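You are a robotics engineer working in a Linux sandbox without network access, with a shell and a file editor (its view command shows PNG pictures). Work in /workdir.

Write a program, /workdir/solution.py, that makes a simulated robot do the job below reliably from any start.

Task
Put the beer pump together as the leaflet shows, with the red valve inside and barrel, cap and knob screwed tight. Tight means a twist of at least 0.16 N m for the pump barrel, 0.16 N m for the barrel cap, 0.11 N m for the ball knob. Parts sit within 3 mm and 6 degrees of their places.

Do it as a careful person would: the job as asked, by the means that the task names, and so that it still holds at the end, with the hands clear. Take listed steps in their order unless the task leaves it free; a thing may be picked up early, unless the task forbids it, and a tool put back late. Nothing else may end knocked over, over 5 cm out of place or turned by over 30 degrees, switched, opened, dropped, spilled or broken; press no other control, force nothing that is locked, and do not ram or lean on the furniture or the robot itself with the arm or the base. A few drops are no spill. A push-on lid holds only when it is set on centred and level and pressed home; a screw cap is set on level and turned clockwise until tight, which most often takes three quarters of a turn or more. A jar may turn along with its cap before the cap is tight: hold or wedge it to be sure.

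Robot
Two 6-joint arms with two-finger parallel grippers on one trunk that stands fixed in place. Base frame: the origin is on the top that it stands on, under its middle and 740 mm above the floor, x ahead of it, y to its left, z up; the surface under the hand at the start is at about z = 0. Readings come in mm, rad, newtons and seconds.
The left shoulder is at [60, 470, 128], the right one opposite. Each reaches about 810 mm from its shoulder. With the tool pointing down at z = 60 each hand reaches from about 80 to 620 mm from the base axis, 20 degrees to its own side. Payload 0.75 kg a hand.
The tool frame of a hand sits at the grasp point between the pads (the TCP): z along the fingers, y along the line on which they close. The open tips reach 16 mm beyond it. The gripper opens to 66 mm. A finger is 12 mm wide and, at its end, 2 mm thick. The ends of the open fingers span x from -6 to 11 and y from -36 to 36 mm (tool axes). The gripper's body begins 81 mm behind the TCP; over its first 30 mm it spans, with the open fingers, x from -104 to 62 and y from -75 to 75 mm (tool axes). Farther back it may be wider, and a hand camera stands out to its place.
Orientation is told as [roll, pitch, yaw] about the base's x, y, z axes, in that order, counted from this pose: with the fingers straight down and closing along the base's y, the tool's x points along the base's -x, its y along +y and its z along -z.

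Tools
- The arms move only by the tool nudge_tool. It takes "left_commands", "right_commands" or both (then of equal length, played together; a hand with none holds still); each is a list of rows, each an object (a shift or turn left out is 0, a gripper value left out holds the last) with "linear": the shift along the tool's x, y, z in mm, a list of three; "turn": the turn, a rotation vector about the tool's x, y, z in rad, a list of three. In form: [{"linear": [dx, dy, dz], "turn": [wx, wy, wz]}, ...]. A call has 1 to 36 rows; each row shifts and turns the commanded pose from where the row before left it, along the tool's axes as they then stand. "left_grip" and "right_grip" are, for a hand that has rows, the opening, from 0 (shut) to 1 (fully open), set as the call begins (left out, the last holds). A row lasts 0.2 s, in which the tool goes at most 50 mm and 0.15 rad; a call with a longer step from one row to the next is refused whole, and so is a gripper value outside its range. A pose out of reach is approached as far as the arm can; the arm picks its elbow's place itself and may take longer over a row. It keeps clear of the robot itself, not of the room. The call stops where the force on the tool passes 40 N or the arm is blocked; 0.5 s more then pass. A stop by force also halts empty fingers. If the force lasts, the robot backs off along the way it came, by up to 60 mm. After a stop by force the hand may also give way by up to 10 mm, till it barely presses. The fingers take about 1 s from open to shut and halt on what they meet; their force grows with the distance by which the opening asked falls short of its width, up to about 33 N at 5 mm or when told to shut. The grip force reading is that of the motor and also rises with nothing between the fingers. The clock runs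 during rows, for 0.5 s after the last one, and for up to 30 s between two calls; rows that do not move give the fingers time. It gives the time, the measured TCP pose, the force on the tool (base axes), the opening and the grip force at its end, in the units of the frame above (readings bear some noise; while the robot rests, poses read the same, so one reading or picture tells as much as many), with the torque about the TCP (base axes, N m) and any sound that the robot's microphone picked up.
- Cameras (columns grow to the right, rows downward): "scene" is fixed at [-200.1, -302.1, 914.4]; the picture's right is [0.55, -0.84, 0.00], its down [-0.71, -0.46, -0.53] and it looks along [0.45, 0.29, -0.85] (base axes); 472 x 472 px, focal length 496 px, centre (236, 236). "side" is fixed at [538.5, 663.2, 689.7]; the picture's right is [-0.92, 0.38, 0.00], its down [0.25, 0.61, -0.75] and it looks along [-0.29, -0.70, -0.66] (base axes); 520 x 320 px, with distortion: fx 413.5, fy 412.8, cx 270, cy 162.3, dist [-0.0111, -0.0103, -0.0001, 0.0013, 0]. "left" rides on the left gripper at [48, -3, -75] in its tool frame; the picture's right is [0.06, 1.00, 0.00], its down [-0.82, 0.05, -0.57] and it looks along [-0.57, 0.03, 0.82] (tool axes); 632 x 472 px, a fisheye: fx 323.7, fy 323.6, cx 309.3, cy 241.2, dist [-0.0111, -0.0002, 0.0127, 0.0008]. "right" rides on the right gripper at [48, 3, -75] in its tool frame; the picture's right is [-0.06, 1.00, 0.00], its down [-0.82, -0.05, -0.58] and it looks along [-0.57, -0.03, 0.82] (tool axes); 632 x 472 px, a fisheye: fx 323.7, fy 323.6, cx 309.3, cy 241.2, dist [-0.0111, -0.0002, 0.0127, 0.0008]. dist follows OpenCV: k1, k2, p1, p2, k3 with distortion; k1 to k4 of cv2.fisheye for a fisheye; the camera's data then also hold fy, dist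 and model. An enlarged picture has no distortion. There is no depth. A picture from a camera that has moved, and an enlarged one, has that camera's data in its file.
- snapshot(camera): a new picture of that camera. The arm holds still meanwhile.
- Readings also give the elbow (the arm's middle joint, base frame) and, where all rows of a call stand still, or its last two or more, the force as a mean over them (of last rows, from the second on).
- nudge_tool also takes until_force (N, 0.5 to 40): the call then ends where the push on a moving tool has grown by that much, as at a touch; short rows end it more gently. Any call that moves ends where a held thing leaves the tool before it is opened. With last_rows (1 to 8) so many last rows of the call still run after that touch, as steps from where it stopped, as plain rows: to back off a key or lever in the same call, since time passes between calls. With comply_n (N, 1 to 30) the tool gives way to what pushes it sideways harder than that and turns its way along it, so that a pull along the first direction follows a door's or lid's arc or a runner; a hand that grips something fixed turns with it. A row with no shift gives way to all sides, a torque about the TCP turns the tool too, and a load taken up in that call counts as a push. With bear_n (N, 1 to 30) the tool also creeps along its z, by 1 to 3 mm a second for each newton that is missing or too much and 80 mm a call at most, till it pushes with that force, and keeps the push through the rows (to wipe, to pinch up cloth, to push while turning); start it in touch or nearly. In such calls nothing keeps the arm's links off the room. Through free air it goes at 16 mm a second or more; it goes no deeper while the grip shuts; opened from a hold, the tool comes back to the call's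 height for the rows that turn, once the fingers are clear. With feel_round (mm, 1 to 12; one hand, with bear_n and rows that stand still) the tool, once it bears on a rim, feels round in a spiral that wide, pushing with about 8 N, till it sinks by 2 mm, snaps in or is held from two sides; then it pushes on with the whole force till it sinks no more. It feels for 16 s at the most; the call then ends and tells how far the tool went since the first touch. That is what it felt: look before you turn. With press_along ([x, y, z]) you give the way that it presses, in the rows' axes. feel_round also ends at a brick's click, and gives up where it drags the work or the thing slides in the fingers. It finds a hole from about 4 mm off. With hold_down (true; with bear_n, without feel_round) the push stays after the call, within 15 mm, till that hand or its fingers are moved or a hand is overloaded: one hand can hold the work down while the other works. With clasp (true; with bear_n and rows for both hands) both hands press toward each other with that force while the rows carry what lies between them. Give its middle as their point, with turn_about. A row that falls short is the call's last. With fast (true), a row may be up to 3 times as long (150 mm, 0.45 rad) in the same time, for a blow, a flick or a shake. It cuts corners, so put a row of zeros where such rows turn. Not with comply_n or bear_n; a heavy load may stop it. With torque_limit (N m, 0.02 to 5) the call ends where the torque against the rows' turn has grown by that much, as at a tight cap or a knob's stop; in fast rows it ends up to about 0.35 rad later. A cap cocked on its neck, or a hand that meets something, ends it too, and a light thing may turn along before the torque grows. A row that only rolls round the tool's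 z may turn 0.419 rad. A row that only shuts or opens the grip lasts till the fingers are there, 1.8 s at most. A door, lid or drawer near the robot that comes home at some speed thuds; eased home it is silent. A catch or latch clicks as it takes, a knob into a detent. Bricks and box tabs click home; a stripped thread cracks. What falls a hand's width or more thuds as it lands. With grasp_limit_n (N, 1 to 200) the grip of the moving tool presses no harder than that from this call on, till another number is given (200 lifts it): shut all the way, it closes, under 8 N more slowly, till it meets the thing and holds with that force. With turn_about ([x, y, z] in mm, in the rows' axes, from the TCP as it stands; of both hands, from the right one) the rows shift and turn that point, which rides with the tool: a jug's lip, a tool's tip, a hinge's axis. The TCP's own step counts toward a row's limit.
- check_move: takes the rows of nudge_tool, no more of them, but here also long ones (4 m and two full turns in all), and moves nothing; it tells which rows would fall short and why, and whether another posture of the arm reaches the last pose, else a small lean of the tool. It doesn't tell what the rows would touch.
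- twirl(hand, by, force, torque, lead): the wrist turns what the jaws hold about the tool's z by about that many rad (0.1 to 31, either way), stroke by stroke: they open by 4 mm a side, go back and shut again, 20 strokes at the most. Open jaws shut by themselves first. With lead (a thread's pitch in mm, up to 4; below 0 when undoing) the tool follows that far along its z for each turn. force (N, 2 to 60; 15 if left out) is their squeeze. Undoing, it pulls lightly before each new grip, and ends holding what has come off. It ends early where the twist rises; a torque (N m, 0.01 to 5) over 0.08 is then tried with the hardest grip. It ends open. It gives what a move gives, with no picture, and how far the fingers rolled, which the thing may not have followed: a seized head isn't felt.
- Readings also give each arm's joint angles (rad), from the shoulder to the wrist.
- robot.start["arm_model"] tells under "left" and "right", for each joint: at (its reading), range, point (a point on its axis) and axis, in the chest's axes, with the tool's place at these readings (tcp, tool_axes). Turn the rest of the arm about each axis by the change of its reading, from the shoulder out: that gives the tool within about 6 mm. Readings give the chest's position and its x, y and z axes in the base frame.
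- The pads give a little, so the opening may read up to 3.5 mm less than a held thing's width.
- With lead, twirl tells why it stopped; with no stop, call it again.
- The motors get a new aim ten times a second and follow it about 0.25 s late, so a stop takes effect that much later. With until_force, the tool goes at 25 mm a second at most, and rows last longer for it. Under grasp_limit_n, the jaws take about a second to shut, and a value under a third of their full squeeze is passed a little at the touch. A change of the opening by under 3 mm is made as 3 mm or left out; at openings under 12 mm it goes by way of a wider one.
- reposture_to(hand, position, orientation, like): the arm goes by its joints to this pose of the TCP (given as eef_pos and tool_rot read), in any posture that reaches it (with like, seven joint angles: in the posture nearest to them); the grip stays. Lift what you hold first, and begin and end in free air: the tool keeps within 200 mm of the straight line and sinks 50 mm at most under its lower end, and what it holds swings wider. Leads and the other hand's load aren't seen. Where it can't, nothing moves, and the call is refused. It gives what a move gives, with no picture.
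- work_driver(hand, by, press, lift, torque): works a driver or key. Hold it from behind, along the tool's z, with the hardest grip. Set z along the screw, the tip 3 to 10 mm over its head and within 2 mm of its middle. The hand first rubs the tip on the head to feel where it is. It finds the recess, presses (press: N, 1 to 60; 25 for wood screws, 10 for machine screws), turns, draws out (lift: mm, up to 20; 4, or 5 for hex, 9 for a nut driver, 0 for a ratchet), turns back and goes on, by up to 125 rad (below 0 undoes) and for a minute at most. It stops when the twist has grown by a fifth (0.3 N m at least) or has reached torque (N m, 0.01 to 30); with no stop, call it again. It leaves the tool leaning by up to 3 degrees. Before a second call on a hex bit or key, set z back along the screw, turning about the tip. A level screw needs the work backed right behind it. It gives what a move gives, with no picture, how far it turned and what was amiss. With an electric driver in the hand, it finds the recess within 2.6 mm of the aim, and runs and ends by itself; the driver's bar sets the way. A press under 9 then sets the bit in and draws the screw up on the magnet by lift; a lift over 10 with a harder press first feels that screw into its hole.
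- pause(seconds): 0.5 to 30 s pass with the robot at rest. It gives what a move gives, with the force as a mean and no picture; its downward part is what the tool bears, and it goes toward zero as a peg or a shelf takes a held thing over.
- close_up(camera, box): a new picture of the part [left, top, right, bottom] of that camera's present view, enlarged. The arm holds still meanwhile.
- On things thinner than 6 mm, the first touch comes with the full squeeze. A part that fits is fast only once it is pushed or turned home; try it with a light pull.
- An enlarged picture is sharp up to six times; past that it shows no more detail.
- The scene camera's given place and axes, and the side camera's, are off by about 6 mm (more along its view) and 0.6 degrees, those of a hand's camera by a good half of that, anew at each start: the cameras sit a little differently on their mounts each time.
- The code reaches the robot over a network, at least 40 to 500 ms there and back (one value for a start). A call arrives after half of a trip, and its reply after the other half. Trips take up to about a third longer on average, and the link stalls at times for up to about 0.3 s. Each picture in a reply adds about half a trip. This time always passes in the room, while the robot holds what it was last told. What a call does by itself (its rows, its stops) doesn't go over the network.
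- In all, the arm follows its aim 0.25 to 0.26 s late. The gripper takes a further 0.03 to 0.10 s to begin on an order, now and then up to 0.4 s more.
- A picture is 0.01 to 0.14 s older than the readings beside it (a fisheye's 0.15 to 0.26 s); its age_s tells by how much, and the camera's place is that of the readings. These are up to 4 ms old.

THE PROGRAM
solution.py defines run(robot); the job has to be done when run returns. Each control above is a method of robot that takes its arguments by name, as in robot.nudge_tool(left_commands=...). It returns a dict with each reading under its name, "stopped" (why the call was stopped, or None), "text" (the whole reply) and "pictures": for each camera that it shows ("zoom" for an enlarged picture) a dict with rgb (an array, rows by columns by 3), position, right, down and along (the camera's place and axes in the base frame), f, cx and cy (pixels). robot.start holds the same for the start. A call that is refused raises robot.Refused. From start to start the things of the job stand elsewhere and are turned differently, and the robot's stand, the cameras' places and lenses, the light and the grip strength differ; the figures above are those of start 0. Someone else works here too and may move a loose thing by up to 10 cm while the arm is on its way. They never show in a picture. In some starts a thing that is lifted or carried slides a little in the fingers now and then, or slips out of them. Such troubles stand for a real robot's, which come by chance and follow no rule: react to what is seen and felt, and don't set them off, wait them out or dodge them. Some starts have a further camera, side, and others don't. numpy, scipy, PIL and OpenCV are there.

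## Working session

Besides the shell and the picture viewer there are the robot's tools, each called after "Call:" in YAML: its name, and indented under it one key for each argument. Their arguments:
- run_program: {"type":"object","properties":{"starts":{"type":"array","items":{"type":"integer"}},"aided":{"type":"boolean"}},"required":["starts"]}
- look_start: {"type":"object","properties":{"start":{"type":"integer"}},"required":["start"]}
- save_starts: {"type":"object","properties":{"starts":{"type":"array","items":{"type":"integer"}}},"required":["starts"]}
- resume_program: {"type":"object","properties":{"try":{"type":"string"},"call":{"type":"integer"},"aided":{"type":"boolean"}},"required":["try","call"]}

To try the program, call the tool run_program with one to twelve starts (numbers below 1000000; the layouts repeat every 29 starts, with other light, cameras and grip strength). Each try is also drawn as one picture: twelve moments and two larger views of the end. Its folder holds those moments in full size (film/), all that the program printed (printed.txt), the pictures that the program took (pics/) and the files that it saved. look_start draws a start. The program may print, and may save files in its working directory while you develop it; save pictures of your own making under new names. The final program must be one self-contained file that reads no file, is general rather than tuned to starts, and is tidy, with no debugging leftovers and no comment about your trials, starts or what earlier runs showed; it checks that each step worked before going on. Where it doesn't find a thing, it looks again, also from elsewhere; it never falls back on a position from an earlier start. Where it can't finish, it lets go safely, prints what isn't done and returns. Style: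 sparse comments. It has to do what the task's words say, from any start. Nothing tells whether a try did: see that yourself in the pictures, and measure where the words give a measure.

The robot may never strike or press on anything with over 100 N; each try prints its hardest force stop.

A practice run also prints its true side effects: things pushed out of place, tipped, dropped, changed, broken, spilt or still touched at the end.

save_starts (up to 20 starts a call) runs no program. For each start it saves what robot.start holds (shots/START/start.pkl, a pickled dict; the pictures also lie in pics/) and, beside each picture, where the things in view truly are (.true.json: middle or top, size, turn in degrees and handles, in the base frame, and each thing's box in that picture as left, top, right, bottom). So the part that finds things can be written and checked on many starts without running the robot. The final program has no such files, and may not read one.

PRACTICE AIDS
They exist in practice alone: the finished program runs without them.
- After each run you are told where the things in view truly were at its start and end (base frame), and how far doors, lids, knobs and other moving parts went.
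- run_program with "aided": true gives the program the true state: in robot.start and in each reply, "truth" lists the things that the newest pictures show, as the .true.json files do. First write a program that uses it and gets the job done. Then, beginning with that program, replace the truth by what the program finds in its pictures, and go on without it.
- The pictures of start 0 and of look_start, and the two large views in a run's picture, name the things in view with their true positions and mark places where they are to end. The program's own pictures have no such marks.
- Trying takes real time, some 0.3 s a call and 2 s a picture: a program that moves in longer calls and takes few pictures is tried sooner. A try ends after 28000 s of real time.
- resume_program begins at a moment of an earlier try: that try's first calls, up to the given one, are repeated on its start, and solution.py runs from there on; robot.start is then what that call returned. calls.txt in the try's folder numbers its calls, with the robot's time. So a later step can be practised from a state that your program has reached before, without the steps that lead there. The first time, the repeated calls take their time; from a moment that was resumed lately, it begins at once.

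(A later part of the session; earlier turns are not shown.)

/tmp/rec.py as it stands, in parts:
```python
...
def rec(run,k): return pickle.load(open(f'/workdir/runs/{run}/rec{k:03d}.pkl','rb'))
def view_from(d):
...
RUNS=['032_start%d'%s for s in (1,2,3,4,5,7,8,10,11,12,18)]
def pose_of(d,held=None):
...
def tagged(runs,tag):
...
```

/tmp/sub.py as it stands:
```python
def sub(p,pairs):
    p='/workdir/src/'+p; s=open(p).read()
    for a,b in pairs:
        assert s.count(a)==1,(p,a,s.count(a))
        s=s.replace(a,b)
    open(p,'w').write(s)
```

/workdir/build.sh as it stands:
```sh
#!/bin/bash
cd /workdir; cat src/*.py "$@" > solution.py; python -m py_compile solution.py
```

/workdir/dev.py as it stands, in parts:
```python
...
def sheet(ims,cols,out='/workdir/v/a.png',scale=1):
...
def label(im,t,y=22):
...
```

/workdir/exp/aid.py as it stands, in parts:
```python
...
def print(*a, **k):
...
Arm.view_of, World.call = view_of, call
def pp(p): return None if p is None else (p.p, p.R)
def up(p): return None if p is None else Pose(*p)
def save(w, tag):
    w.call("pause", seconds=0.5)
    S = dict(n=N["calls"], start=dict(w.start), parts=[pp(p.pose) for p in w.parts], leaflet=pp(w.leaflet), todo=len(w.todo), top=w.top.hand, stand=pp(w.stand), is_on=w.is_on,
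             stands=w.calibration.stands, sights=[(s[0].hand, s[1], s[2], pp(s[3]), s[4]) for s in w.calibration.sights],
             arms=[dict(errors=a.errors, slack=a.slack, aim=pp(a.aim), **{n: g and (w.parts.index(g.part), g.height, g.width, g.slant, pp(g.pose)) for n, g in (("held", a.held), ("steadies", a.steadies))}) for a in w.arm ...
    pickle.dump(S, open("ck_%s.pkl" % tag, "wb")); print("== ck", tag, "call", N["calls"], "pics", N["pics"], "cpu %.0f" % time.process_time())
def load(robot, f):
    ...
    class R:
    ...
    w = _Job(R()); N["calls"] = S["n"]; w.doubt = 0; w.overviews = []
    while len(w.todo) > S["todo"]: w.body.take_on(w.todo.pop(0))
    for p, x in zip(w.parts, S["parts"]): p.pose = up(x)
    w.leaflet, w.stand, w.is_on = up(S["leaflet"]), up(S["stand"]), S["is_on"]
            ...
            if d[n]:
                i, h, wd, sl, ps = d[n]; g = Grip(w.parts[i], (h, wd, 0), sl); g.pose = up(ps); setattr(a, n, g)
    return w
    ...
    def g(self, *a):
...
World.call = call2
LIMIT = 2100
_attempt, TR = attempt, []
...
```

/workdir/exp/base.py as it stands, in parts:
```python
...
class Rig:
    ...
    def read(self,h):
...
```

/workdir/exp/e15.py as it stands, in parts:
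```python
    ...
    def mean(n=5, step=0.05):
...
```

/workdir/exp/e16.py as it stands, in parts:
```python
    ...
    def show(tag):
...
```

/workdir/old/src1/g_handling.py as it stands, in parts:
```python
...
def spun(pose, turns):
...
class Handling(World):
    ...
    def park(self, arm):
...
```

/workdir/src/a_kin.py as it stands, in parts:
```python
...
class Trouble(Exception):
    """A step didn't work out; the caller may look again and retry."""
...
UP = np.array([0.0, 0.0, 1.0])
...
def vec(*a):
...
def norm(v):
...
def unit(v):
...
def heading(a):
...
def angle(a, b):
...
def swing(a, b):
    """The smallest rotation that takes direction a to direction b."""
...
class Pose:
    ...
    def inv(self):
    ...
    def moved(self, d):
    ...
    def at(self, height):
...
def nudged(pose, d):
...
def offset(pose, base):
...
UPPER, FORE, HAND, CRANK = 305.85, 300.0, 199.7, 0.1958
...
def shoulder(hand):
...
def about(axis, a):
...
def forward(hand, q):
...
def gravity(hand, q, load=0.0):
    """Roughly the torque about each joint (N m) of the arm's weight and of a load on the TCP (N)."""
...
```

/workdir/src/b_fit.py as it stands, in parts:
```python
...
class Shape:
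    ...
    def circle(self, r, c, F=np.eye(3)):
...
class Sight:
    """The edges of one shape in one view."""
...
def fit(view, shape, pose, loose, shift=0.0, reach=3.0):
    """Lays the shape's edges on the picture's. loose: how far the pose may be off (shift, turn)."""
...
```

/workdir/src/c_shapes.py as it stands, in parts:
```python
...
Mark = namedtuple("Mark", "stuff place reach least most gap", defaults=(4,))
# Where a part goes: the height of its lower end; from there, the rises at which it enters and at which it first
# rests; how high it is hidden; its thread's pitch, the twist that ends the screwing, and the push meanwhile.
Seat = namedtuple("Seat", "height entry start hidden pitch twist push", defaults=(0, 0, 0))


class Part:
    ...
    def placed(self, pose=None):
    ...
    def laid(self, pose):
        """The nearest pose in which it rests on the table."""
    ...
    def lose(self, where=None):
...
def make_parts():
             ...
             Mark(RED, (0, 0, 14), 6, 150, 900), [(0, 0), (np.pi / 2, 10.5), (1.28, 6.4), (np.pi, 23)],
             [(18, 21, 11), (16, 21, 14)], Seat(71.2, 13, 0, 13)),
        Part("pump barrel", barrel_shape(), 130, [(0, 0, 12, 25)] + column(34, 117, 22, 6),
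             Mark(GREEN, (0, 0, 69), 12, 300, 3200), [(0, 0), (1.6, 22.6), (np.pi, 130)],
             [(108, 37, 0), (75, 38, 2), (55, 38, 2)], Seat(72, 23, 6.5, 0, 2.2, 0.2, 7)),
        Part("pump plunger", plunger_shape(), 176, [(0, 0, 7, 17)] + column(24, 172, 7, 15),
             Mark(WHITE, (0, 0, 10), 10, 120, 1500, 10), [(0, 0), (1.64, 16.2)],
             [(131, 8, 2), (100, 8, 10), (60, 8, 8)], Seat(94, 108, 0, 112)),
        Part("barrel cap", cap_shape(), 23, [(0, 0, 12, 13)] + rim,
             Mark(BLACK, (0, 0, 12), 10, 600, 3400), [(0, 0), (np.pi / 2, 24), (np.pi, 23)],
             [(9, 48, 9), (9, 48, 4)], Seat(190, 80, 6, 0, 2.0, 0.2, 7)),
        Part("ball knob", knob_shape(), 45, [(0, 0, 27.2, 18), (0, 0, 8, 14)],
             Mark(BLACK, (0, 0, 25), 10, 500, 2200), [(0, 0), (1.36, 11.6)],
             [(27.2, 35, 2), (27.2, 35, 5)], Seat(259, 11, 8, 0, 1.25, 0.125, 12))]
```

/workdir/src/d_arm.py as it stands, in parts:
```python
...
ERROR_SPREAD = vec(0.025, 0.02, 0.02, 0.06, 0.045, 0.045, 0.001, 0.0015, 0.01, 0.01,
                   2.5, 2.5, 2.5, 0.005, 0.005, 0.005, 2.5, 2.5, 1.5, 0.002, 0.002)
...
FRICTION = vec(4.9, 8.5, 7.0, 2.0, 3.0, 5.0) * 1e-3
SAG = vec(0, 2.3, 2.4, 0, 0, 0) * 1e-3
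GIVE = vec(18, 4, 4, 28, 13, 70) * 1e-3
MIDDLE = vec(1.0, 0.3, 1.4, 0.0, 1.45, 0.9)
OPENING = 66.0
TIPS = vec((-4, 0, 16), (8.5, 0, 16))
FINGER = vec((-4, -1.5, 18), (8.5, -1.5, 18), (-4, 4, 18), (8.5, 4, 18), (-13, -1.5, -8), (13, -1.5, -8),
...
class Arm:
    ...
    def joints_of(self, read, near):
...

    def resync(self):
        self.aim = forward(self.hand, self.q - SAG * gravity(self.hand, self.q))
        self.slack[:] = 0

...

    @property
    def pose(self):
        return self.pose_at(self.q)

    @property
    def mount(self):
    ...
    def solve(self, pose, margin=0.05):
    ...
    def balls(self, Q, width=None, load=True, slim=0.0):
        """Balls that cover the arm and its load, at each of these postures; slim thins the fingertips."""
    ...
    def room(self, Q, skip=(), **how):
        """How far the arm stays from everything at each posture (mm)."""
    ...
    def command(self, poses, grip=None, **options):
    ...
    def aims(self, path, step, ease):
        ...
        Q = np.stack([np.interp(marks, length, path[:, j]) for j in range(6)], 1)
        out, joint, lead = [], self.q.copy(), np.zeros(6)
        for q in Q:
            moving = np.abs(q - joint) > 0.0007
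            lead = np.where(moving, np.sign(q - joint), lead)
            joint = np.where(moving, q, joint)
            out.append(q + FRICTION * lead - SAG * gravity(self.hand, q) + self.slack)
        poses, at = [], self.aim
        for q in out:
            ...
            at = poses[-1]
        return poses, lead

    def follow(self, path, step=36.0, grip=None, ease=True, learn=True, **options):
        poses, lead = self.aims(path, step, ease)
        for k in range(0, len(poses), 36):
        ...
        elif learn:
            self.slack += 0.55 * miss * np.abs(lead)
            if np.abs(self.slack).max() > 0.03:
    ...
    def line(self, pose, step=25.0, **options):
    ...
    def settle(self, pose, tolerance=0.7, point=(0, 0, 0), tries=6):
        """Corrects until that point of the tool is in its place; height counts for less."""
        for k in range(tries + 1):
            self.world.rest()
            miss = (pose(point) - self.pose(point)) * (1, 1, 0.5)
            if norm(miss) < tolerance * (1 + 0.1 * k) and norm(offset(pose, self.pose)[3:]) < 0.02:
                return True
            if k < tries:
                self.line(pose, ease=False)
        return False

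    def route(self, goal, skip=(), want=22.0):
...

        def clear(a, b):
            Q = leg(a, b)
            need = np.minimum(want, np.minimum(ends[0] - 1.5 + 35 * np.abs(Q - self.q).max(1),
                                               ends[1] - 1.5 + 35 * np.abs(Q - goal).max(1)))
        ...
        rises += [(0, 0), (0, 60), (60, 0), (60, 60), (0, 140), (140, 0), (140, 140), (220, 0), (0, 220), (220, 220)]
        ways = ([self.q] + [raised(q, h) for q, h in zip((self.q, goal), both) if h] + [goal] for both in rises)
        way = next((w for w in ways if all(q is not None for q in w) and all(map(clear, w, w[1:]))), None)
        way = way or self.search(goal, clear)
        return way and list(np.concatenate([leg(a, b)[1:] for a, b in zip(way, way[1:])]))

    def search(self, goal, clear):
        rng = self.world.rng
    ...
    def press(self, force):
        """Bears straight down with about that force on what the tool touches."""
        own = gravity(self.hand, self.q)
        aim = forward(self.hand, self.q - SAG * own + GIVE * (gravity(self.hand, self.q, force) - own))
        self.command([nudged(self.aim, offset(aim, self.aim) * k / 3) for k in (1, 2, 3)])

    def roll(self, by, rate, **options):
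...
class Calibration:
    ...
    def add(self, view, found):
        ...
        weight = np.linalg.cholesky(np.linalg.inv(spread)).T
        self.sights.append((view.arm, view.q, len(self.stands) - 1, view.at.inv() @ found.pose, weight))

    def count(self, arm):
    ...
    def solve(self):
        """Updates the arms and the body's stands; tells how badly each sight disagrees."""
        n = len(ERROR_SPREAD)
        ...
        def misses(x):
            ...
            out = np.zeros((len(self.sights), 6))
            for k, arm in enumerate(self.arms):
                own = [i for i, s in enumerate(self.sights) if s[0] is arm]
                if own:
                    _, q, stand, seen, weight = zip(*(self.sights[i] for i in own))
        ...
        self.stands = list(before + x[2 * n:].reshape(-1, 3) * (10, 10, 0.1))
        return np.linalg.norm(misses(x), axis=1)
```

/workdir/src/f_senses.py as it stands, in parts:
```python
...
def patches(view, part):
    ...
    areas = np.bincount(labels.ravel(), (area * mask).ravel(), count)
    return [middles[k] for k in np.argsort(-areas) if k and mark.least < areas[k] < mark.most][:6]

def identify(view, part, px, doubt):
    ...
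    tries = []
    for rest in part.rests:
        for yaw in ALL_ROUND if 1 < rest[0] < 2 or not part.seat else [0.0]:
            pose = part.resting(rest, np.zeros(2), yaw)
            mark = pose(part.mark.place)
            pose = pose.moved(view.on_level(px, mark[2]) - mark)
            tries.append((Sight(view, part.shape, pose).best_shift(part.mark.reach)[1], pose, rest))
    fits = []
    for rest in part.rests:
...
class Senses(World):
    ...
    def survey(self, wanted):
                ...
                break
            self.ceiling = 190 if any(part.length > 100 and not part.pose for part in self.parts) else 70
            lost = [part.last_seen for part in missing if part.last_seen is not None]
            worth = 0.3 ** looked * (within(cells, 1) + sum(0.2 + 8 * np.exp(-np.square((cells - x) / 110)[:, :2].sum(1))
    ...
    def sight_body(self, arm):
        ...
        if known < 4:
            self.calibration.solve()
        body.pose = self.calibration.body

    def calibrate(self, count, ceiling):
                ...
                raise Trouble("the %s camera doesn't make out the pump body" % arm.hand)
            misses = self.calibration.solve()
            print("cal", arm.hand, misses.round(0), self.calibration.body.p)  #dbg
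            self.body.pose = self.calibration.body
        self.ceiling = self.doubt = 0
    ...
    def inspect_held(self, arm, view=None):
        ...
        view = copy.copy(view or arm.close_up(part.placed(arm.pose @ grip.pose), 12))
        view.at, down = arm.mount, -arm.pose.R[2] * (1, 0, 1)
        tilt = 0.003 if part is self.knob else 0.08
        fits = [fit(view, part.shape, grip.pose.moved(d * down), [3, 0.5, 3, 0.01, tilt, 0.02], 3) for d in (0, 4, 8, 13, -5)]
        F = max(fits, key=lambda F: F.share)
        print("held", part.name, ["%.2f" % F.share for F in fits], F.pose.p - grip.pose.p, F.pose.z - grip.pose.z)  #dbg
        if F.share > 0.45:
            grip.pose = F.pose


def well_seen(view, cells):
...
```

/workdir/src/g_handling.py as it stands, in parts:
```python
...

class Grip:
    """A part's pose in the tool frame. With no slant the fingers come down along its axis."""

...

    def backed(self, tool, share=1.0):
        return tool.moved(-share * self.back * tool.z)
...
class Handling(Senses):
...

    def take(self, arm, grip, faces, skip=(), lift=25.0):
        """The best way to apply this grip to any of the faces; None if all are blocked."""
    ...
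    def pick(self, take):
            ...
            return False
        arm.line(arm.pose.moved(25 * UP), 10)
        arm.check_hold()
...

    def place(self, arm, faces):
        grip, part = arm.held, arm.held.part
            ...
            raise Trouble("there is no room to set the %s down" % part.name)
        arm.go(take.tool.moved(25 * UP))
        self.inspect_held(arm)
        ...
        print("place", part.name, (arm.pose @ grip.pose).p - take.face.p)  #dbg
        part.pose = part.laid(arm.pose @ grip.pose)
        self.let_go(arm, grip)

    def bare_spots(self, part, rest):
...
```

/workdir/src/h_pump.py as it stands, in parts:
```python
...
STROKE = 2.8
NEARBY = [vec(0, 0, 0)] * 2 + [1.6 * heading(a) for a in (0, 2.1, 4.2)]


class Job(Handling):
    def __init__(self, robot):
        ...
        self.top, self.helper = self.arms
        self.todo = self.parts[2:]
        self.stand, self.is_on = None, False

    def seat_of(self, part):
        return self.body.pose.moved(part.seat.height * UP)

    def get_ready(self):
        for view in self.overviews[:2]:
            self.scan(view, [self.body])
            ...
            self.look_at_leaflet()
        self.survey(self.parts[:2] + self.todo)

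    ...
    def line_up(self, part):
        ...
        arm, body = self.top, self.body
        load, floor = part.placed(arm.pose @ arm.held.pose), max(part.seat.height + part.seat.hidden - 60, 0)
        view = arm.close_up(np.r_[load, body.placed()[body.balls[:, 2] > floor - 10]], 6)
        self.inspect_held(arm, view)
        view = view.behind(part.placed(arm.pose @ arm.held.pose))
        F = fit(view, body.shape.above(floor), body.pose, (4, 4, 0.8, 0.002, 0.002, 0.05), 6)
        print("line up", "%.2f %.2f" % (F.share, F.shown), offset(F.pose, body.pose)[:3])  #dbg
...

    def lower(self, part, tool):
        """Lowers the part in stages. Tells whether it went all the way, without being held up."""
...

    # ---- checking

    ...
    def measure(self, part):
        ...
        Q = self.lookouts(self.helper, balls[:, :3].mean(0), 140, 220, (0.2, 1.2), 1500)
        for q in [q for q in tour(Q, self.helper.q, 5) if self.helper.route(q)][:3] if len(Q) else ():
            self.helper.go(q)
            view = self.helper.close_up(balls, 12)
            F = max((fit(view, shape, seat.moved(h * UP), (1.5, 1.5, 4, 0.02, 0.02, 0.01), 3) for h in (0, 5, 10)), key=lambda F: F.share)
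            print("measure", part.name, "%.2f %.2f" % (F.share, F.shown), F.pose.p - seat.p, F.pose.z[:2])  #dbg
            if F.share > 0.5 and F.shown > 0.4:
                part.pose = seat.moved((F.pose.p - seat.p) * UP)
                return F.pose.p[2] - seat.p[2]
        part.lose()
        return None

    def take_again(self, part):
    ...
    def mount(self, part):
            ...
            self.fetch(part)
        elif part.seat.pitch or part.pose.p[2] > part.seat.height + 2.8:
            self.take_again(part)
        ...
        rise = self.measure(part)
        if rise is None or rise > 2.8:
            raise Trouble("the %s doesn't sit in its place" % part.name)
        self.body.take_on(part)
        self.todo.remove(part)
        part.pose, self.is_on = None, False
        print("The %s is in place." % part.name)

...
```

```bash
cd /workdir && cp -r src old/src_032b && cat > /tmp/e1.py <<'EOF'
exec(open('/tmp/sub.py').read())
sub('c_shapes.py',[
('''# Where a part goes: the height of its lower end; from there, the rises at which it enters and at which it first
# rests; how high it is hidden; its thread's pitch, the twist that ends the screwing, and the push meanwhile.
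Seat = namedtuple("Seat", "height entry start hidden pitch twist push", defaults=(0, 0, 0))
''','''# Where a part goes: the height of its lower end; from there, the rises at which it enters, at which it first rests
# and to which it is lowered in turn; how high it is hidden; its thread's pitch and the twist that ends a stroke.
Seat = namedtuple("Seat", "height entry start stages hidden pitch twist", defaults=(0, 0))
'''),
('Seat(71.2, 13, 0, 13)','Seat(71.2, 13, 0, (6, -2), 13)'),
('Seat(72, 23, 6.5, 0, 2.2, 0.2, 7)','Seat(72, 23, 6.5, (16, 6.5, 2.5), 0, 2.2, 0.2)'),
('Seat(94, 108, 0, 112)','Seat(94, 108, 0, (101, 9, -2), 112)'),
('Seat(190, 80, 6, 0, 2.0, 0.2, 7)','Seat(190, 80, 6, (73, 15, 6, 2), 0, 2.0, 0.2)'),
('Seat(259, 11, 8, 0, 1.25, 0.125, 12)','Seat(259, 11, 8, (4,), 0, 1.25, 0.125)'),
])
sub('d_arm.py',[
('''OPENING = 66.0
''','''OPENING, BODY_WEIGHT = 66.0, 5.5
'''),
('''    def resync(self):
        self.aim = forward(self.hand, self.q - SAG * gravity(self.hand, self.q))
''','''    def droop(self, q, load=None):
        """How far the joints yield to the arm's weight and to a load (N), by default the one it holds."""
        if load is None:
            load = BODY_WEIGHT if self.held and self.held.part is self.world.body else 0.0
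        own = gravity(self.hand, q)
        return SAG * own + GIVE * (gravity(self.hand, q, load) - own)

    def resync(self):
        self.aim = forward(self.hand, self.q - self.droop(self.q))
'''),
('''        out, joint, lead = [], self.q.copy(), np.zeros(6)
        for q in Q:
            moving = np.abs(q - joint) > 0.0007
            lead = np.where(moving, np.sign(q - joint), lead)
            joint = np.where(moving, q, joint)
            out.append(q + FRICTION * lead - SAG * gravity(self.hand, q) + self.slack)
''','''        lead = np.clip(self.joints_of(self.aim, self.q) - self.q + self.droop(self.q) - self.slack, -FRICTION, FRICTION)
        out, joint = [], self.q
        for q in Q:
            moving = np.abs(q - joint) > 0.0007
            lead = np.where(moving, FRICTION * np.sign(q - joint), lead)
            joint = np.where(moving, q, joint)
            out.append(q + lead - self.droop(q) + self.slack)
'''),
('''        return poses, lead

''','''        return poses, np.abs(Q - self.q).max(0) > 0.0007

'''),
('poses, lead = self.aims(path, step, ease)','poses, moved = self.aims(path, step, ease)'),
('self.slack += 0.55 * miss * np.abs(lead)','self.slack += 0.55 * miss * moved'),
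('''        """Corrects until that point of the tool is in its place; height counts for less."""
        for k in range(tries + 1):
            self.world.rest()
            miss = (pose(point) - self.pose(point)) * (1, 1, 0.5)
            if norm(miss) < tolerance * (1 + 0.1 * k) and norm(offset(pose, self.pose)[3:]) < 0.02:
                return True
            if k < tries:
                self.line(pose, ease=False)
        return False
''','''        """Corrects until that point of the tool is in its place; the last bit by the wrist, which sticks least."""
        for k in range(tries):
            self.world.rest()
            now, wrist = self.pose, self.pose.at(-HAND)
            has, wants = now(point) - wrist, pose(point) - wrist
            trimmed = Pose(wrist, swing(has, wants)) @ now.moved(-wrist)
            q = self.solve(trimmed, 0.005)
            if q is None or abs(norm(has) - norm(wants)) > 1.5 + 0.15 * k or norm(offset(pose, trimmed)[3:]) > 0.02:
                self.line(pose, ease=False)
            elif angle(has, wants) * norm(has) > tolerance * (1 + 0.1 * k):
                self.follow([np.r_[self.q[:3], q[3:]]], ease=False)
            else:
                return
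        self.world.rest()
'''),
('''        def clear(a, b):
            Q = leg(a, b)
            need = np.minimum(want, np.minimum(''','''        def clear(a, b, more=0.0):
            Q = leg(a, b)
            need = np.minimum(want + more, np.minimum('''),
('''need = np.minimum(want + more, np.minimum(ends[0] - 1.5 + 35 * np.abs(Q - self.q).max(1),
                                               ends[1]''','''need = np.minimum(want + more, np.minimum(ends[0] - 1.5 + 35 * np.abs(Q - self.q).max(1),
                                                      ends[1]'''),
('''        ways = ([self.q] + [raised(q, h) for q, h in zip((self.q, goal), both) if h] + [goal] for both in rises)
        way = next((w for w in ways if all(q is not None for q in w) and all(map(clear, w, w[1:]))), None)
        way = way or self.search(goal, clear)
''','''        ways = ([self.q] + [raised(q, h) for q, h in zip((self.q, goal), both) if h] + [goal] for both in rises)
        ways = [way for way in ways if all(q is not None for q in way)]
        # A load may slide down in the fingers, so it gets more room where there is some.
        way = next((way for more in ((16, 0) if self.held else (0,)) for way in ways
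                    if all(clear(a, b, more) for a, b in zip(way, way[1:]))), None) or self.search(goal, clear)
'''),
('''        own = gravity(self.hand, self.q)
        aim = forward(self.hand, self.q - SAG * own + GIVE * (gravity(self.hand, self.q, force) - own))
        self.command([nudged(self.aim, offset(aim, self.aim) * k / 3) for k in (1, 2, 3)])
''','''        change = offset(forward(self.hand, self.q - self.droop(self.q, -force)), self.aim)
        self.command([nudged(self.aim, change * k / 3) for k in (1, 2, 3)])
'''),
('''        self.sights.append((view.arm, view.q, len(self.stands) - 1, view.at.inv() @ found.pose, weight))
''','''        pose = max(spun(found.pose, (0, np.pi)), key=lambda pose: pose.R[:, 0] @ self.body.R[:, 0])
        self.sights.append((view.arm, view.q, len(self.stands) - 1, view.at.inv() @ pose, weight))
'''),
('''        """Updates the arms and the body's stands; tells how badly each sight disagrees."""''','''        """Updates the arms and the body's stands, leaving out sights that disagree with the rest."""'''),
('''        for k, arm in enumerate(self.arms):
            arm.errors = x[k * n:k * n + n] * ERROR_SPREAD
''','''        wrong = np.linalg.norm(misses(x), axis=1)
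        print("cal", wrong.round(0))  #dbg
        if wrong.max(initial=0) > 25:
            del self.sights[np.argmax(wrong)]
            return self.solve()
        for k, arm in enumerate(self.arms):
            arm.errors = x[k * n:k * n + n] * ERROR_SPREAD
'''),
('''        return np.linalg.norm(misses(x), axis=1)
''',''),
])
sub('f_senses.py',[
('mark.least < areas[k] < mark.most][:6]','mark.least < areas[k] < mark.most][:8]'),
('''            self.ceiling = 190 if any(part.length > 100 and not part.pose for part in self.parts) else 70
''','''            self.ceiling = 14 + max([56] + [part.length for part in self.parts if not part.pose])
'''),
('''            misses = self.calibration.solve()
            print("cal", arm.hand, misses.round(0), self.calibration.body.p)  #dbg
''','''            self.calibration.solve()
'''),
('''        view.at, down = arm.mount, -arm.pose.R[2] * (1, 0, 1)
        tilt = 0.003 if part is self.knob else 0.08
        fits = [fit(view, part.shape, grip.pose.moved(d * down), [3, 0.5, 3, 0.01, tilt, 0.02], 3) for d in (0, 4, 8, 13, -5)]
        F = max(fits, key=lambda F: F.share)
''','''        view.at, down, pivot = arm.mount, -arm.pose.R[2] * (1, 0, 1), grip.pose.at(grip.height)
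        poses = [grip.pose.moved(slide * down) for slide in (0, -5, 4, 8, 13, 19, 26)]
        # The knob hides its own neck, so its tilt doesn't show.
        tilts = () if part is self.knob else (0.12, -0.12, 0.24, -0.24)
        poses += [Pose(pivot, about(1, tilt)) @ grip.pose.moved(-pivot) for tilt in tilts]
        fits = [fit(view, part.shape, pose, [2, 0.5, 3, 0.01, 0.05 if tilts else 0.003, 0.02], 3) for pose in poses]
        F = max(fits, key=lambda F: F.share + 0.03 * (F is fits[0]))
'''),
])
sub('g_handling.py',[
('''class Grip:
''','''LIFT = 40.0


class Grip:
'''),
('skip=(), lift=25.0)','skip=(), lift=LIFT)'),
('arm.line(arm.pose.moved(25 * UP), 10)','arm.line(arm.pose.moved(LIFT * UP), 10)'),
('def place(self, arm, faces):','def place(self, arm, faces, insist=False):'),
('arm.go(take.tool.moved(25 * UP))','arm.go(take.tool.moved(LIFT * UP))'),
('''        part.pose = part.laid(arm.pose @ grip.pose)
        self.let_go(arm, grip)
''','''        if arm.pose.p[2] > tool.p[2] + 6 and not insist:
            arm.line(tool.moved(LIFT * UP), 10)
            raise Trouble("something is in the way under the %s" % part.name)
        arm.press(0)
        part.pose = part.laid(arm.pose @ grip.pose)
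        self.let_go(arm, grip)
'''),
('''        for rest in part.rests:
            X, worth = self.bare_spots(part, rest)
            for spot in X[np.argsort(-worth)[:40]]:
                faces = self.all_ways(part, rest, spot)
                if self.take(arm, arm.held, faces):
                    return self.place(arm, faces)
''','''        for gap, rest in ((gap, rest) for gap in (0, 4, 10) for rest in part.rests):
            X, worth = self.bare_spots(part, rest)
            for spot in X[np.argsort(self.rng.uniform(0, 0.2, len(X)) - worth)[:40]]:
                faces = [face.moved(gap * UP) for face in self.all_ways(part, rest, spot)]
                if self.take(arm, arm.held, faces):
                    return self.place(arm, faces, insist=True)
'''),
])
sub('h_pump.py',[
('''NEARBY = [vec(0, 0, 0)] * 2 + [1.6 * heading(a) for a in (0, 2.1, 4.2)]
''','''NEARBY = [vec(0, 0, 0)] * 2 + [1.6 * heading(a) for a in (0, 2.1, 4.2)]
# The push while screwing (N), and the highest that a seated part may seem to sit (mm).
PUSH, SEATED = 7.0, 3.6
'''),
('''        self.todo = self.parts[2:]
        self.stand, self.is_on = None, False

''','''        self.stand, self.is_on = None, False

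    @property
    def todo(self):
        return self.parts[2:]

'''),
('self.survey(self.parts[:2] + self.todo)','self.survey(self.parts)'),
('''        F = fit(view, body.shape.above(floor), body.pose, (4, 4, 0.8, 0.002, 0.002, 0.05), 6)''','''        F = fit(view, body.shape, body.pose, (4, 4, 0.8, 0.002, 0.002, 0.05), 9)'''),
('''        load, floor = part.placed(arm.pose @ arm.held.pose), max(part.seat.height + part.seat.hidden - 60, 0)
        view = arm.close_up(np.r_[load, body.placed()[body.balls[:, 2] > floor - 10]], 6)
''','''        upper = body.placed()[body.balls[:, 2] > part.seat.height + part.seat.hidden - 70]
        view = arm.close_up(np.r_[part.placed(arm.pose @ arm.held.pose), upper], 6)
'''),
('''        if F.share > 0.45:
            body.pose = body.laid(F.pose)
        return F.share > 0.45 or F.shown < 0.1
''','''        if F.share > 0.42:
            body.pose = body.laid(F.pose)
        return F.share > 0.42 or F.shown < 0.1
'''),
])
s=open('/workdir/src/h_pump.py').read()
a=s.index('    def lower(self, part, tool):'); b=s.index('    # ---- checking')
s=s[:a]+'''    def lower(self, part, spot):
        """Lowers the part in stages. Tells whether it went all the way, without being held up."""
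        arm, seat, end = self.top, part.seat, self.top.held.pose.p
        for height in seat.stages:
            touch = {"until_force": 14.0} if self.rise(part) > height + 30 else {}
            tool = arm.pose.moved(spot + height * UP - arm.pose(end))
            arm.line(tool, 4, learn=False, **touch)
            print("  lower", height, "%.1f" % self.rise(part), (arm.pose(end) - spot)[:2])  #dbg
            if self.rise(part) > max(height + 4.2, seat.start + (2.8 if seat.pitch else 6)):
                return False
            if seat.pitch and 5 < height - seat.start < 12:
                arm.settle(arm.pose.moved((spot - arm.pose(end)) * (1, 1, 0)), 0.5, end, 3)
        return True

    def bring_over(self, part):
        """A long part first stops beside the pump, to be seen if it has slid down in the fingers."""
        arm, height = self.top, (part.seat.entry + 18) * UP
        above = self.over(part).moved(height)
        beside = arm.solve(above.moved(70 * unit((shoulder(arm.hand) - above.p) * (1, 1, 0))))
        if part.length > 100 and beside is not None and arm.room([beside])[0] > 15:
            arm.go(beside)
            self.inspect_held(arm)
        arm.go(self.over(part).moved(height))

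    def set_on(self, part):
        arm, seat = self.top, part.seat
        self.park(self.helper)
        self.bring_over(part)
        for miss in NEARBY:
            if not self.line_up(part) and not self.helper.steadies:
                self.spot(arm.snapshot(), self.body)
                raise Trouble("the pump isn't where it stood")
            if arm.held.tilt > 0.15:
                raise Trouble("the %s has turned in the fingers" % part.name)
            if part is self.knob and not self.helper.steadies:
                self.steady(part)
                self.line_up(part)
            goal = self.seat_of(part).moved(miss)
            tool = matched(arm.pose, arm.held.pose, goal)
            arm.line(tool.moved((seat.entry + 6) * UP), 8)
            arm.settle(tool.moved((seat.entry + 5) * UP), 0.5, arm.held.pose.p)
            arm.check_hold()
            self.is_on = self.lower(part, goal.p)
            if self.is_on:
                return
            self.lift_off(part)
        raise Trouble("the %s doesn't go on" % part.name)

    # ---- screwing it tight

    def steady(self, part):
        take = self.steadying(part, self.body.pose)
        if take:
            self.helper.go(take.grip.backed(take.tool), grip=take.grip.opening)
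            if self.close_on(self.helper, take.grip, take.tool):
                self.helper.steadies = take.grip

    def regrip(self, part, least):
        """Winds the wrist back for a new stroke. The pads creep down as they turn, so the part is no lower than least."""
        arm, grip = self.top, self.top.held
        arm.press(0)
        height = max(self.rise(part), least) + part.seat.height
        arm.grip(grip.opening)
        arm.roll(-STROKE - arm.rolled, 0.4)
        grip.pose = Grip(part, part.holds[0]).pose
        arm.settle(matched(arm.pose, grip.pose, self.body.pose.moved(height * UP)), 0.6)
        grip.pose = Pose(arm.pose.inv()(self.body.pose.at(height)) * (0, 0, 1), grip.pose.R)
        arm.grip(0)
        arm.check_hold()

    def screw(self, part):
        """Turns the part stroke by stroke till the twist says that it is tight."""
        arm, seat = self.top, part.seat
        if not self.helper.steadies:
            self.steady(part)
        lead, first, turned = seat.pitch / (2 * np.pi), min(self.rise(part), seat.start), 0.0
        due = seat.start / lead
        while turned < 1.3 * due + 14:
            if arm.rolled > STROKE - 0.5 or arm.held.tilt > 0.05:
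                self.regrip(part, max(first - turned * lead, 0) - 0.5)
            arm.press(PUSH * (1.3 if turned > due + 6 else 1))
            before = arm.rolled
            stopped = arm.roll(STROKE - before, 0.16 if turned < 0.6 * due else 0.08, torque_limit=seat.twist)
            turned += arm.rolled - before
            print("  stroke %.1f rise %.1f twist %.2f" % (turned, self.rise(part), arm.twist), stopped, (arm.pose.p - self.body.pose.p)[:2])  #dbg
            if not stopped and turned < due + 3:
                continue
            if arm.rolled > STROKE - 0.6:
                self.regrip(part, max(first - turned * lead, 0) - 0.5)
            if self.tighten_knob() if part is self.knob else self.tighten(PUSH, 0.38) > 0.26:
                if self.rise(part) < 2.5 or turned > 0.6 * due:
                    return arm.press(0)
                arm.roll(-min(arm.rolled + STROKE, 1.5), 0.1)
        raise Trouble("the %s doesn't get tight" % part.name)

    def tighten(self, push, enough):
        """Twists on in small steps, and tells the twist that the part stands; the wrist's friction adds 0.05 N m."""
        arm, twists = self.top, []
        arm.press(push)
        while len(twists) < 8 and max(twists, default=0) < enough:
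            arm.roll(0.025, 0.025)
            twists.append(arm.twist)
        print("  tighten", push, np.round(twists, 2))  #dbg
        return twists[-1] if twists[-1] >= enough else float(np.mean(twists[2:]))

    def tighten_knob(self):
        """The thin rod slips in the helper's fingers, so both hands press the piston down till it holds."""
        for push, help in (13, 8), (15, 14), (17, 18):
            if self.helper.steadies:
                self.helper.press(help)
            twist = self.tighten(push, 0.29)
            if not 0.13 < twist < 0.23:
                break
        if self.helper.steadies:
            self.helper.press(0)
        return twist > 0.19

'''+s[b:]
open('/workdir/src/h_pump.py','w').write(s)
sub('h_pump.py',[
('''        for q in [q for q in tour(Q, self.helper.q, 5) if self.helper.route(q)][:3] if len(Q) else ():
''','''        rises = []
        for q in [q for q in tour(Q, self.helper.q, 5) if self.helper.route(q)][:3] if len(Q) else ():
'''),
('''(1.5, 1.5, 4, 0.02, 0.02, 0.01), 3) for h in (0, 5, 10)), key=lambda F: F.share)''','''(3, 3, 4, 0.02, 0.02, 0.01), 7) for h in (0, 5, 10)),
                    key=lambda F: F.share)'''),
('''                part.pose = seat.moved((F.pose.p - seat.p) * UP)
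                return F.pose.p[2] - seat.p[2]
        part.lose()
        return None
''','''                rises.append(F.pose.p[2] - seat.p[2])
                if rises[0] < SEATED:
                    break
        if not rises:
            return part.lose()
        part.pose = seat.moved(np.median(rises) * UP)
        return np.median(rises)
'''),
('part.pose.p[2] > part.seat.height + 2.8','part.pose.p[2] > part.seat.height + SEATED'),
('if rise is None or rise > 2.8:','if rise is None or rise > SEATED:'),
('''        self.todo.remove(part)
        part.pose, self.is_on = None, False
''','''        self.parts.remove(part)
        self.is_on = False
'''),
])
sub('g_handling.py',[
('''    def backed(self, tool, share=1.0):''','''    @property
    def tilt(self):
        return angle(self.pose.z, -UP)

    def backed(self, tool, share=1.0):'''),
])
EOF
python /tmp/e1.py && grep -n "self.parts\|self\.todo" src/*.py | cut -c1-170; cat /tmp/v2.py | head -30
```

```text
src/e_world.py:17:        self.parts = make_parts()
src/e_world.py:18:        self.body, self.block, self.valve, self.barrel, self.plunger, self.cap, self.knob = self.parts
src/e_world.py:49:        return [part for part in self.parts if part.pose and part not in held]
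src/f_senses.py:99:                self.scan(self.overviews[-1], self.parts)
src/f_senses.py:130:        cells = cells[self.free_radius(cells, self.parts) > -35]
src/f_senses.py:136:            self.ceiling = 14 + max([56] + [part.length for part in self.parts if not part.pose])
src/h_pump.py:20:        return self.parts[2:]
src/h_pump.py:33:        self.survey(self.parts)
src/h_pump.py:68:        holds = [self.steadying(part, pose, tuple(self.todo[:k + 1])) for k, part in enumerate(self.todo) if part.seat.pitch]
src/h_pump.py:78:            worth += 0.6 * any(self.direct(part) for part in self.todo if part is self.plunger)
src/h_pump.py:103:            self.survey([self.body] + self.todo)
src/h_pump.py:120:        for part in sorted((p for p in self.todo if p is not keep), key=lambda p: norm((p.middle() - place)[:2])):
src/h_pump.py:148:            self.survey([self.body] + self.todo)
src/h_pump.py:372:        self.parts.remove(part)
src/h_pump.py:399:        part, suspect = self.todo[0], self.is_on
src/h_pump.py:412:        while self.todo:
src/h_pump.py:413:            self.mount(self.todo[0])
exec(open('/tmp/rec.py').read())
ims=[]
for name in sys.argv[1:]:
  D=[]
  for run,pic,nm,lu,txt in held_recs(RUNS):
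    if nm!=name or not lu: continue
    d=rec(run,pic); v=view_from(d); at=v.at
    body,part=assembled(name)
    m,held=pose_of(d,True); _,bp=pose_of(d,False); tool=at@m.inv()
    v.at=at.moved(-1.2*UP)
    v2=v.behind(part.placed(v.at@m.inv()@held))
    bp=body.laid(bp); out=[]
    for floor in (max(part.seat.height+part.seat.hidden-60,0),70,-1):
        G=fit(v2,body.shape.above(floor),bp,(4,4,0.8,0.002,0.002,0.05),9)
        out.append(np.r_[G.share,(tool.R.T@(G.pose.at(200)-bp.at(200)))[:2]])
    print(name,run[9:],pic,*out); D.append(out)
    if len(D)%3==0 and len(ims)<12:
        g=np.linspace(-25,25,450); x,y=np.meshgrid(g,g); pose=G.pose
        f=unit((at.p-pose.p)*(1,1,0)); r=np.cross(UP,f)
        X=pose.at(201.5)+x[...,None]*r-y[...,None]*f
        im=sample(v.rgb,v.project(X))[...,::-1].copy()
        for rr,c in ((16.8,(0,255,255)),(17.6,(255,0,0))):
            for a in np.linspace(0,6.28,36): cv2.circle(im,(int(224.5+rr*8.98*np.cos(a)),int(224.5+rr*8.98*np.sin(a))),1,c,-1)
        ims.append(im)
  print(np.mean(D,0).ravel(),np.std(D,0).ravel())
sheet(ims,4)
```

```bash
cd /workdir && cat > /tmp/e2.py <<'EOF'
exec(open('/tmp/sub.py').read())
sub('h_pump.py',[('''            return part.lose()
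''','''            part.lose()
            return None
''')])
s=open('/workdir/exp/aid.py').read()
s=s.replace('def pp(p):','def every(w): return [w.body, w.block, w.valve, w.barrel, w.plunger, w.cap, w.knob]\ndef pp(p):')
s=s.replace('for p in w.parts]','for p in every(w)]').replace('w.parts.index(g.part)','every(w).index(g.part)').replace('w.todo.pop(0)','w.parts.pop(2)').replace('zip(w.parts, S["parts"])','zip(every(w), S["parts"])').replace('Grip(w.parts[i]','Grip(every(w)[i]')
s=s.replace('LIMIT = 2100','LIMIT = 2600')
open('/workdir/exp/aid.py','w').write(s)
EOF
python /tmp/e2.py && ./build.sh exp/aid.py && cat > /tmp/w1.py <<'EOF'
exec(open('/tmp/rec.py').read())
# refit recorded inspect / measure pictures with the present models
import collections
P={p.name:p for p in make_parts()}
for tag in ('inspect','measure'):
  out=collections.defaultdict(list)
  for run,pic,txt in tagged(RUNS,tag):
    name=' '.join(txt.split()[1:3]); old=float(txt.split()[3]); part=P[name]
    d=rec(run,pic); v=view_from(d); r=pose_of(d,False)
    if r is None: continue
    v.at=v.at.moved(-1.2*UP*0)
    pose=r[1]
    if tag=='inspect':
        F=fit(v,part.shape,pose,on_table(5),9)
    else:
        F=max((fit(v,part.shape.above(part.seat.hidden-0.5),pose.moved(h*UP),(3,3,4,0.02,0.02,0.01),7) for h in (0,5,10)),key=lambda F:F.share)
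    out[name].append((old,F.share,F.shown,F.pose.p[2]-pose.p[2]))
  for n,x in out.items():
    x=np.array(x); g=x[:,0]>0.45
    print(tag,n,len(x),'old',np.sort(x[g,0])[:3],'new',np.sort(x[g,1])[:4],'shown',np.sort(x[g,2])[:2],'dz',x[g,3].min().round(1),x[g,3].max().round(1),'| bad old',x[~g,0],'new',x[~g,1])
EOF
python /tmp/w1.py
```

```text
inspect pump body 12 old [0.88 0.88 0.9 ] new [0.87 0.89 0.91 0.91] shown [1. 1.] dz 0.4 0.8 | bad old [0.12] new [0.11]
inspect check valve 13 old [0.81 0.83 0.84] new [0.78 0.81 0.82 0.87] shown [1. 1.] dz -0.0 0.5 | bad old [] new []
inspect pump barrel 20 old [0.65 0.66 0.69] new [0.55 0.57 0.63 0.64] shown [0.92 0.92] dz -0.2 0.5 | bad old [] new []
inspect pump plunger 13 old [0.8  0.82 0.82] new [0.83 0.83 0.84 0.85] shown [1. 1.] dz -0.2 0.2 | bad old [] new []
inspect barrel cap 22 old [0.53 0.58 0.61] new [0.62 0.69 0.69 0.71] shown [1. 1.] dz -0.2 1.3 | bad old [] new []
inspect ball knob 24 old [0.81 0.89 0.9 ] new [0.92 0.93 0.94 0.95] shown [1. 1.] dz 0.1 0.5 | bad old [] new []
measure check valve 10 old [0.85 0.85 0.86] new [0.86 0.86 0.86 0.86] shown [1. 1.] dz 0.0 0.4 | bad old [] new []
measure pump barrel 12 old [0.81 0.81 0.82] new [0.77 0.79 0.81 0.83] shown [0.61 0.71] dz -0.0 0.6 | bad old [] new []
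measure pump plunger 10 old [0.87 0.89 0.89] new [0.84 0.87 0.9  0.91] shown [1. 1.] dz -1.7 2.8 | bad old [] new []
measure barrel cap 15 old [0.52 0.68 0.8 ] new [0.47 0.7  0.77 0.81] shown [1. 1.] dz -1.8 0.9 | bad old [0.15] new [0.67]
measure ball knob 11 old [0.82 0.84 0.88] new [0.84 0.91 0.92 0.95] shown [0.96 0.99] dz 0.0 1.6 | bad old [] new []
```

```bash
cd /workdir && cat > /tmp/w2.py <<'EOF'
exec(open('/tmp/rec.py').read())
P={p.name:p for p in make_parts()}
part=P['pump barrel']; L=[]
def drawfit(v,shape,pose):
    im=(255*(v.rgb[...,::-1]/255.)**.8).astype(np.uint8).copy()
    s=Sight(v,shape,pose); off,w=s.search(max(0.3*s.per_mm,2))
    good=(w>0.25)&(np.abs(off)<1+0.2*s.per_mm)
    for p,g,ok,du in zip(s.px,good,s.seen,s.due):
        if ok: cv2.circle(im,tuple(int(x) for x in np.round(p*16)),24,(0,255,0) if g else (0,0,255),-1,cv2.LINE_AA,4)
    return im
for run,pic,txt in tagged(RUNS,'inspect')+tagged(RUNS,'spot'):
    if 'barrel cap' in txt or 'pump barrel' not in txt: continue
    d=rec(run,pic); v=view_from(d); r=pose_of(d,False)
    if r is None: continue
    F=fit(v,part.shape,r[1],on_table(5,45*txt.startswith('spot')),9)
    L.append((F.share,run,pic,txt[:40],label(drawfit(v,part.shape,F.pose),'%s %d %.2f'%(run[4:],pic,F.share))))
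L.sort(key=lambda x:x[0])
for x in L: print(x[:4])
sheet([x[4] for x in L[:6]],3,scale=0.9)
EOF
python /tmp/w2.py
```

```text
(np.float64(0.3127613487884716), '032_start18', 23, 'spot pump barrel True 0.27 0.94 [ 625.18')
(np.float64(0.36823125534530793), '032_start1', 22, 'spot pump barrel True 0.42 0.72 [ 654.69')
(np.float64(0.44123912393802406), '032_start12', 19, 'spot pump barrel True 0.38 0.87 [ 574.26')
(np.float64(0.47793410839614864), '032_start1', 23, 'spot pump barrel True 0.38 0.93 [ 544.01')
(np.float64(0.5284524348534714), '032_start12', 20, 'spot pump barrel True 0.41 0.88 [ 579.47')
(np.float64(0.5525798569475805), '032_start4', 52, 'inspect pump barrel 0.73 1.00 [0.28 1.31')
(np.float64(0.5666470662987347), '032_start10', 43, 'inspect pump barrel 0.77 1.00 [-0.8   0.')
(np.float64(0.6252175334964578), '032_start12', 48, 'inspect pump barrel 0.65 1.00 [-0.52 -1.')
(np.float64(0.6408025005440332), '032_start2', 46, 'inspect pump barrel 0.77 1.00 [-1.73  0.')
(np.float64(0.6438334812440586), '032_start7', 23, 'spot pump barrel True 0.62 0.75 [ 415.62')
(np.float64(0.6568373171503062), '032_start8', 45, 'inspect pump barrel 0.66 1.00 [-0.71 -0.')
(np.float64(0.674555148987569), '032_start2', 21, 'spot pump barrel True 0.74 1.00 [ 476.09')
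(np.float64(0.6934596191765003), '032_start18', 49, 'inspect pump barrel 0.72 1.00 [0.08 0.38')
(np.float64(0.6944892187761035), '032_start11', 46, 'inspect pump barrel 0.73 1.00 [ 0.53 -0.')
(np.float64(0.7030175859321585), '032_start7', 53, 'inspect pump barrel 0.73 1.00 [1.47 0.04')
(np.float64(0.7066025750969879), '032_start1', 42, 'inspect pump barrel 0.75 1.00 [-0.64  1.')
(np.float64(0.7258896572990333), '032_start11', 44, 'inspect pump barrel 0.78 1.00 [ 0.36 -0.')
(np.float64(0.7294071611624646), '032_start3', 52, 'inspect pump barrel 0.84 1.00 [-0.2   0.')
(np.float64(0.73054519103438), '032_start10', 25, 'spot pump barrel True 0.78 0.95 [93.13  ')
(np.float64(0.7350389629061154), '032_start1', 26, 'spot pump barrel True 0.75 1.00 [ 275.28')
(np.float64(0.7351037011894637), '032_start3', 50, 'inspect pump barrel 0.81 1.00 [0.53 0.11')
(np.float64(0.7401819506363388), '032_start4', 17, 'spot pump barrel True 0.69 0.74 [195.3  ')
(np.float64(0.7579716845384671), '032_start5', 18, 'spot pump barrel True 0.73 0.59 [ 339.68')
(np.float64(0.7598820686314159), '032_start4', 50, 'inspect pump barrel 0.78 1.00 [-1.56  1.')
(np.float64(0.780643542521786), '032_start10', 41, 'inspect pump barrel 0.88 1.00 [2.46 1.26')
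(np.float64(0.788090658708215), '032_start18', 47, 'inspect pump barrel 0.69 0.97 [ 1.35 -1.')
(np.float64(0.8190738692319285), '032_start8', 43, 'inspect pump barrel 0.78 0.94 [1.51 2.02')
(np.float64(0.8486873622124291), '032_start7', 51, 'inspect pump barrel 0.84 0.91 [0.11 1.27')
(np.float64(0.8538479999075055), '032_start5', 23, 'spot pump barrel True 0.80 0.99 [ 340.46')
(np.float64(0.8681284495792497), '032_start8', 21, 'spot pump barrel True 0.79 0.84 [227.89 ')
(np.float64(0.8684060748672805), '032_start11', 21, 'spot pump barrel True 0.77 0.77 [ 352.64')
(np.float64(0.8761117605348334), '032_start2', 44, 'inspect pump barrel 0.87 0.91 [-1.85  0.')
(np.float64(0.8932922605352498), '032_start1', 40, 'inspect pump barrel 0.89 0.98 [1.71 1.37')
(np.float64(0.9016203159671942), '032_start3', 23, 'spot pump barrel True 0.69 0.87 [ 339.64')
(np.float64(0.9045298959202841), '032_start12', 25, 'spot pump barrel True 0.65 0.75 [  94.52')
(np.float64(0.9145888750907111), '032_start12', 46, 'inspect pump barrel 0.88 0.92 [1.57 2.02')
(np.float64(0.955748843034464), '032_start18', 28, 'spot pump barrel True 0.91 1.00 [ 251.13')
```

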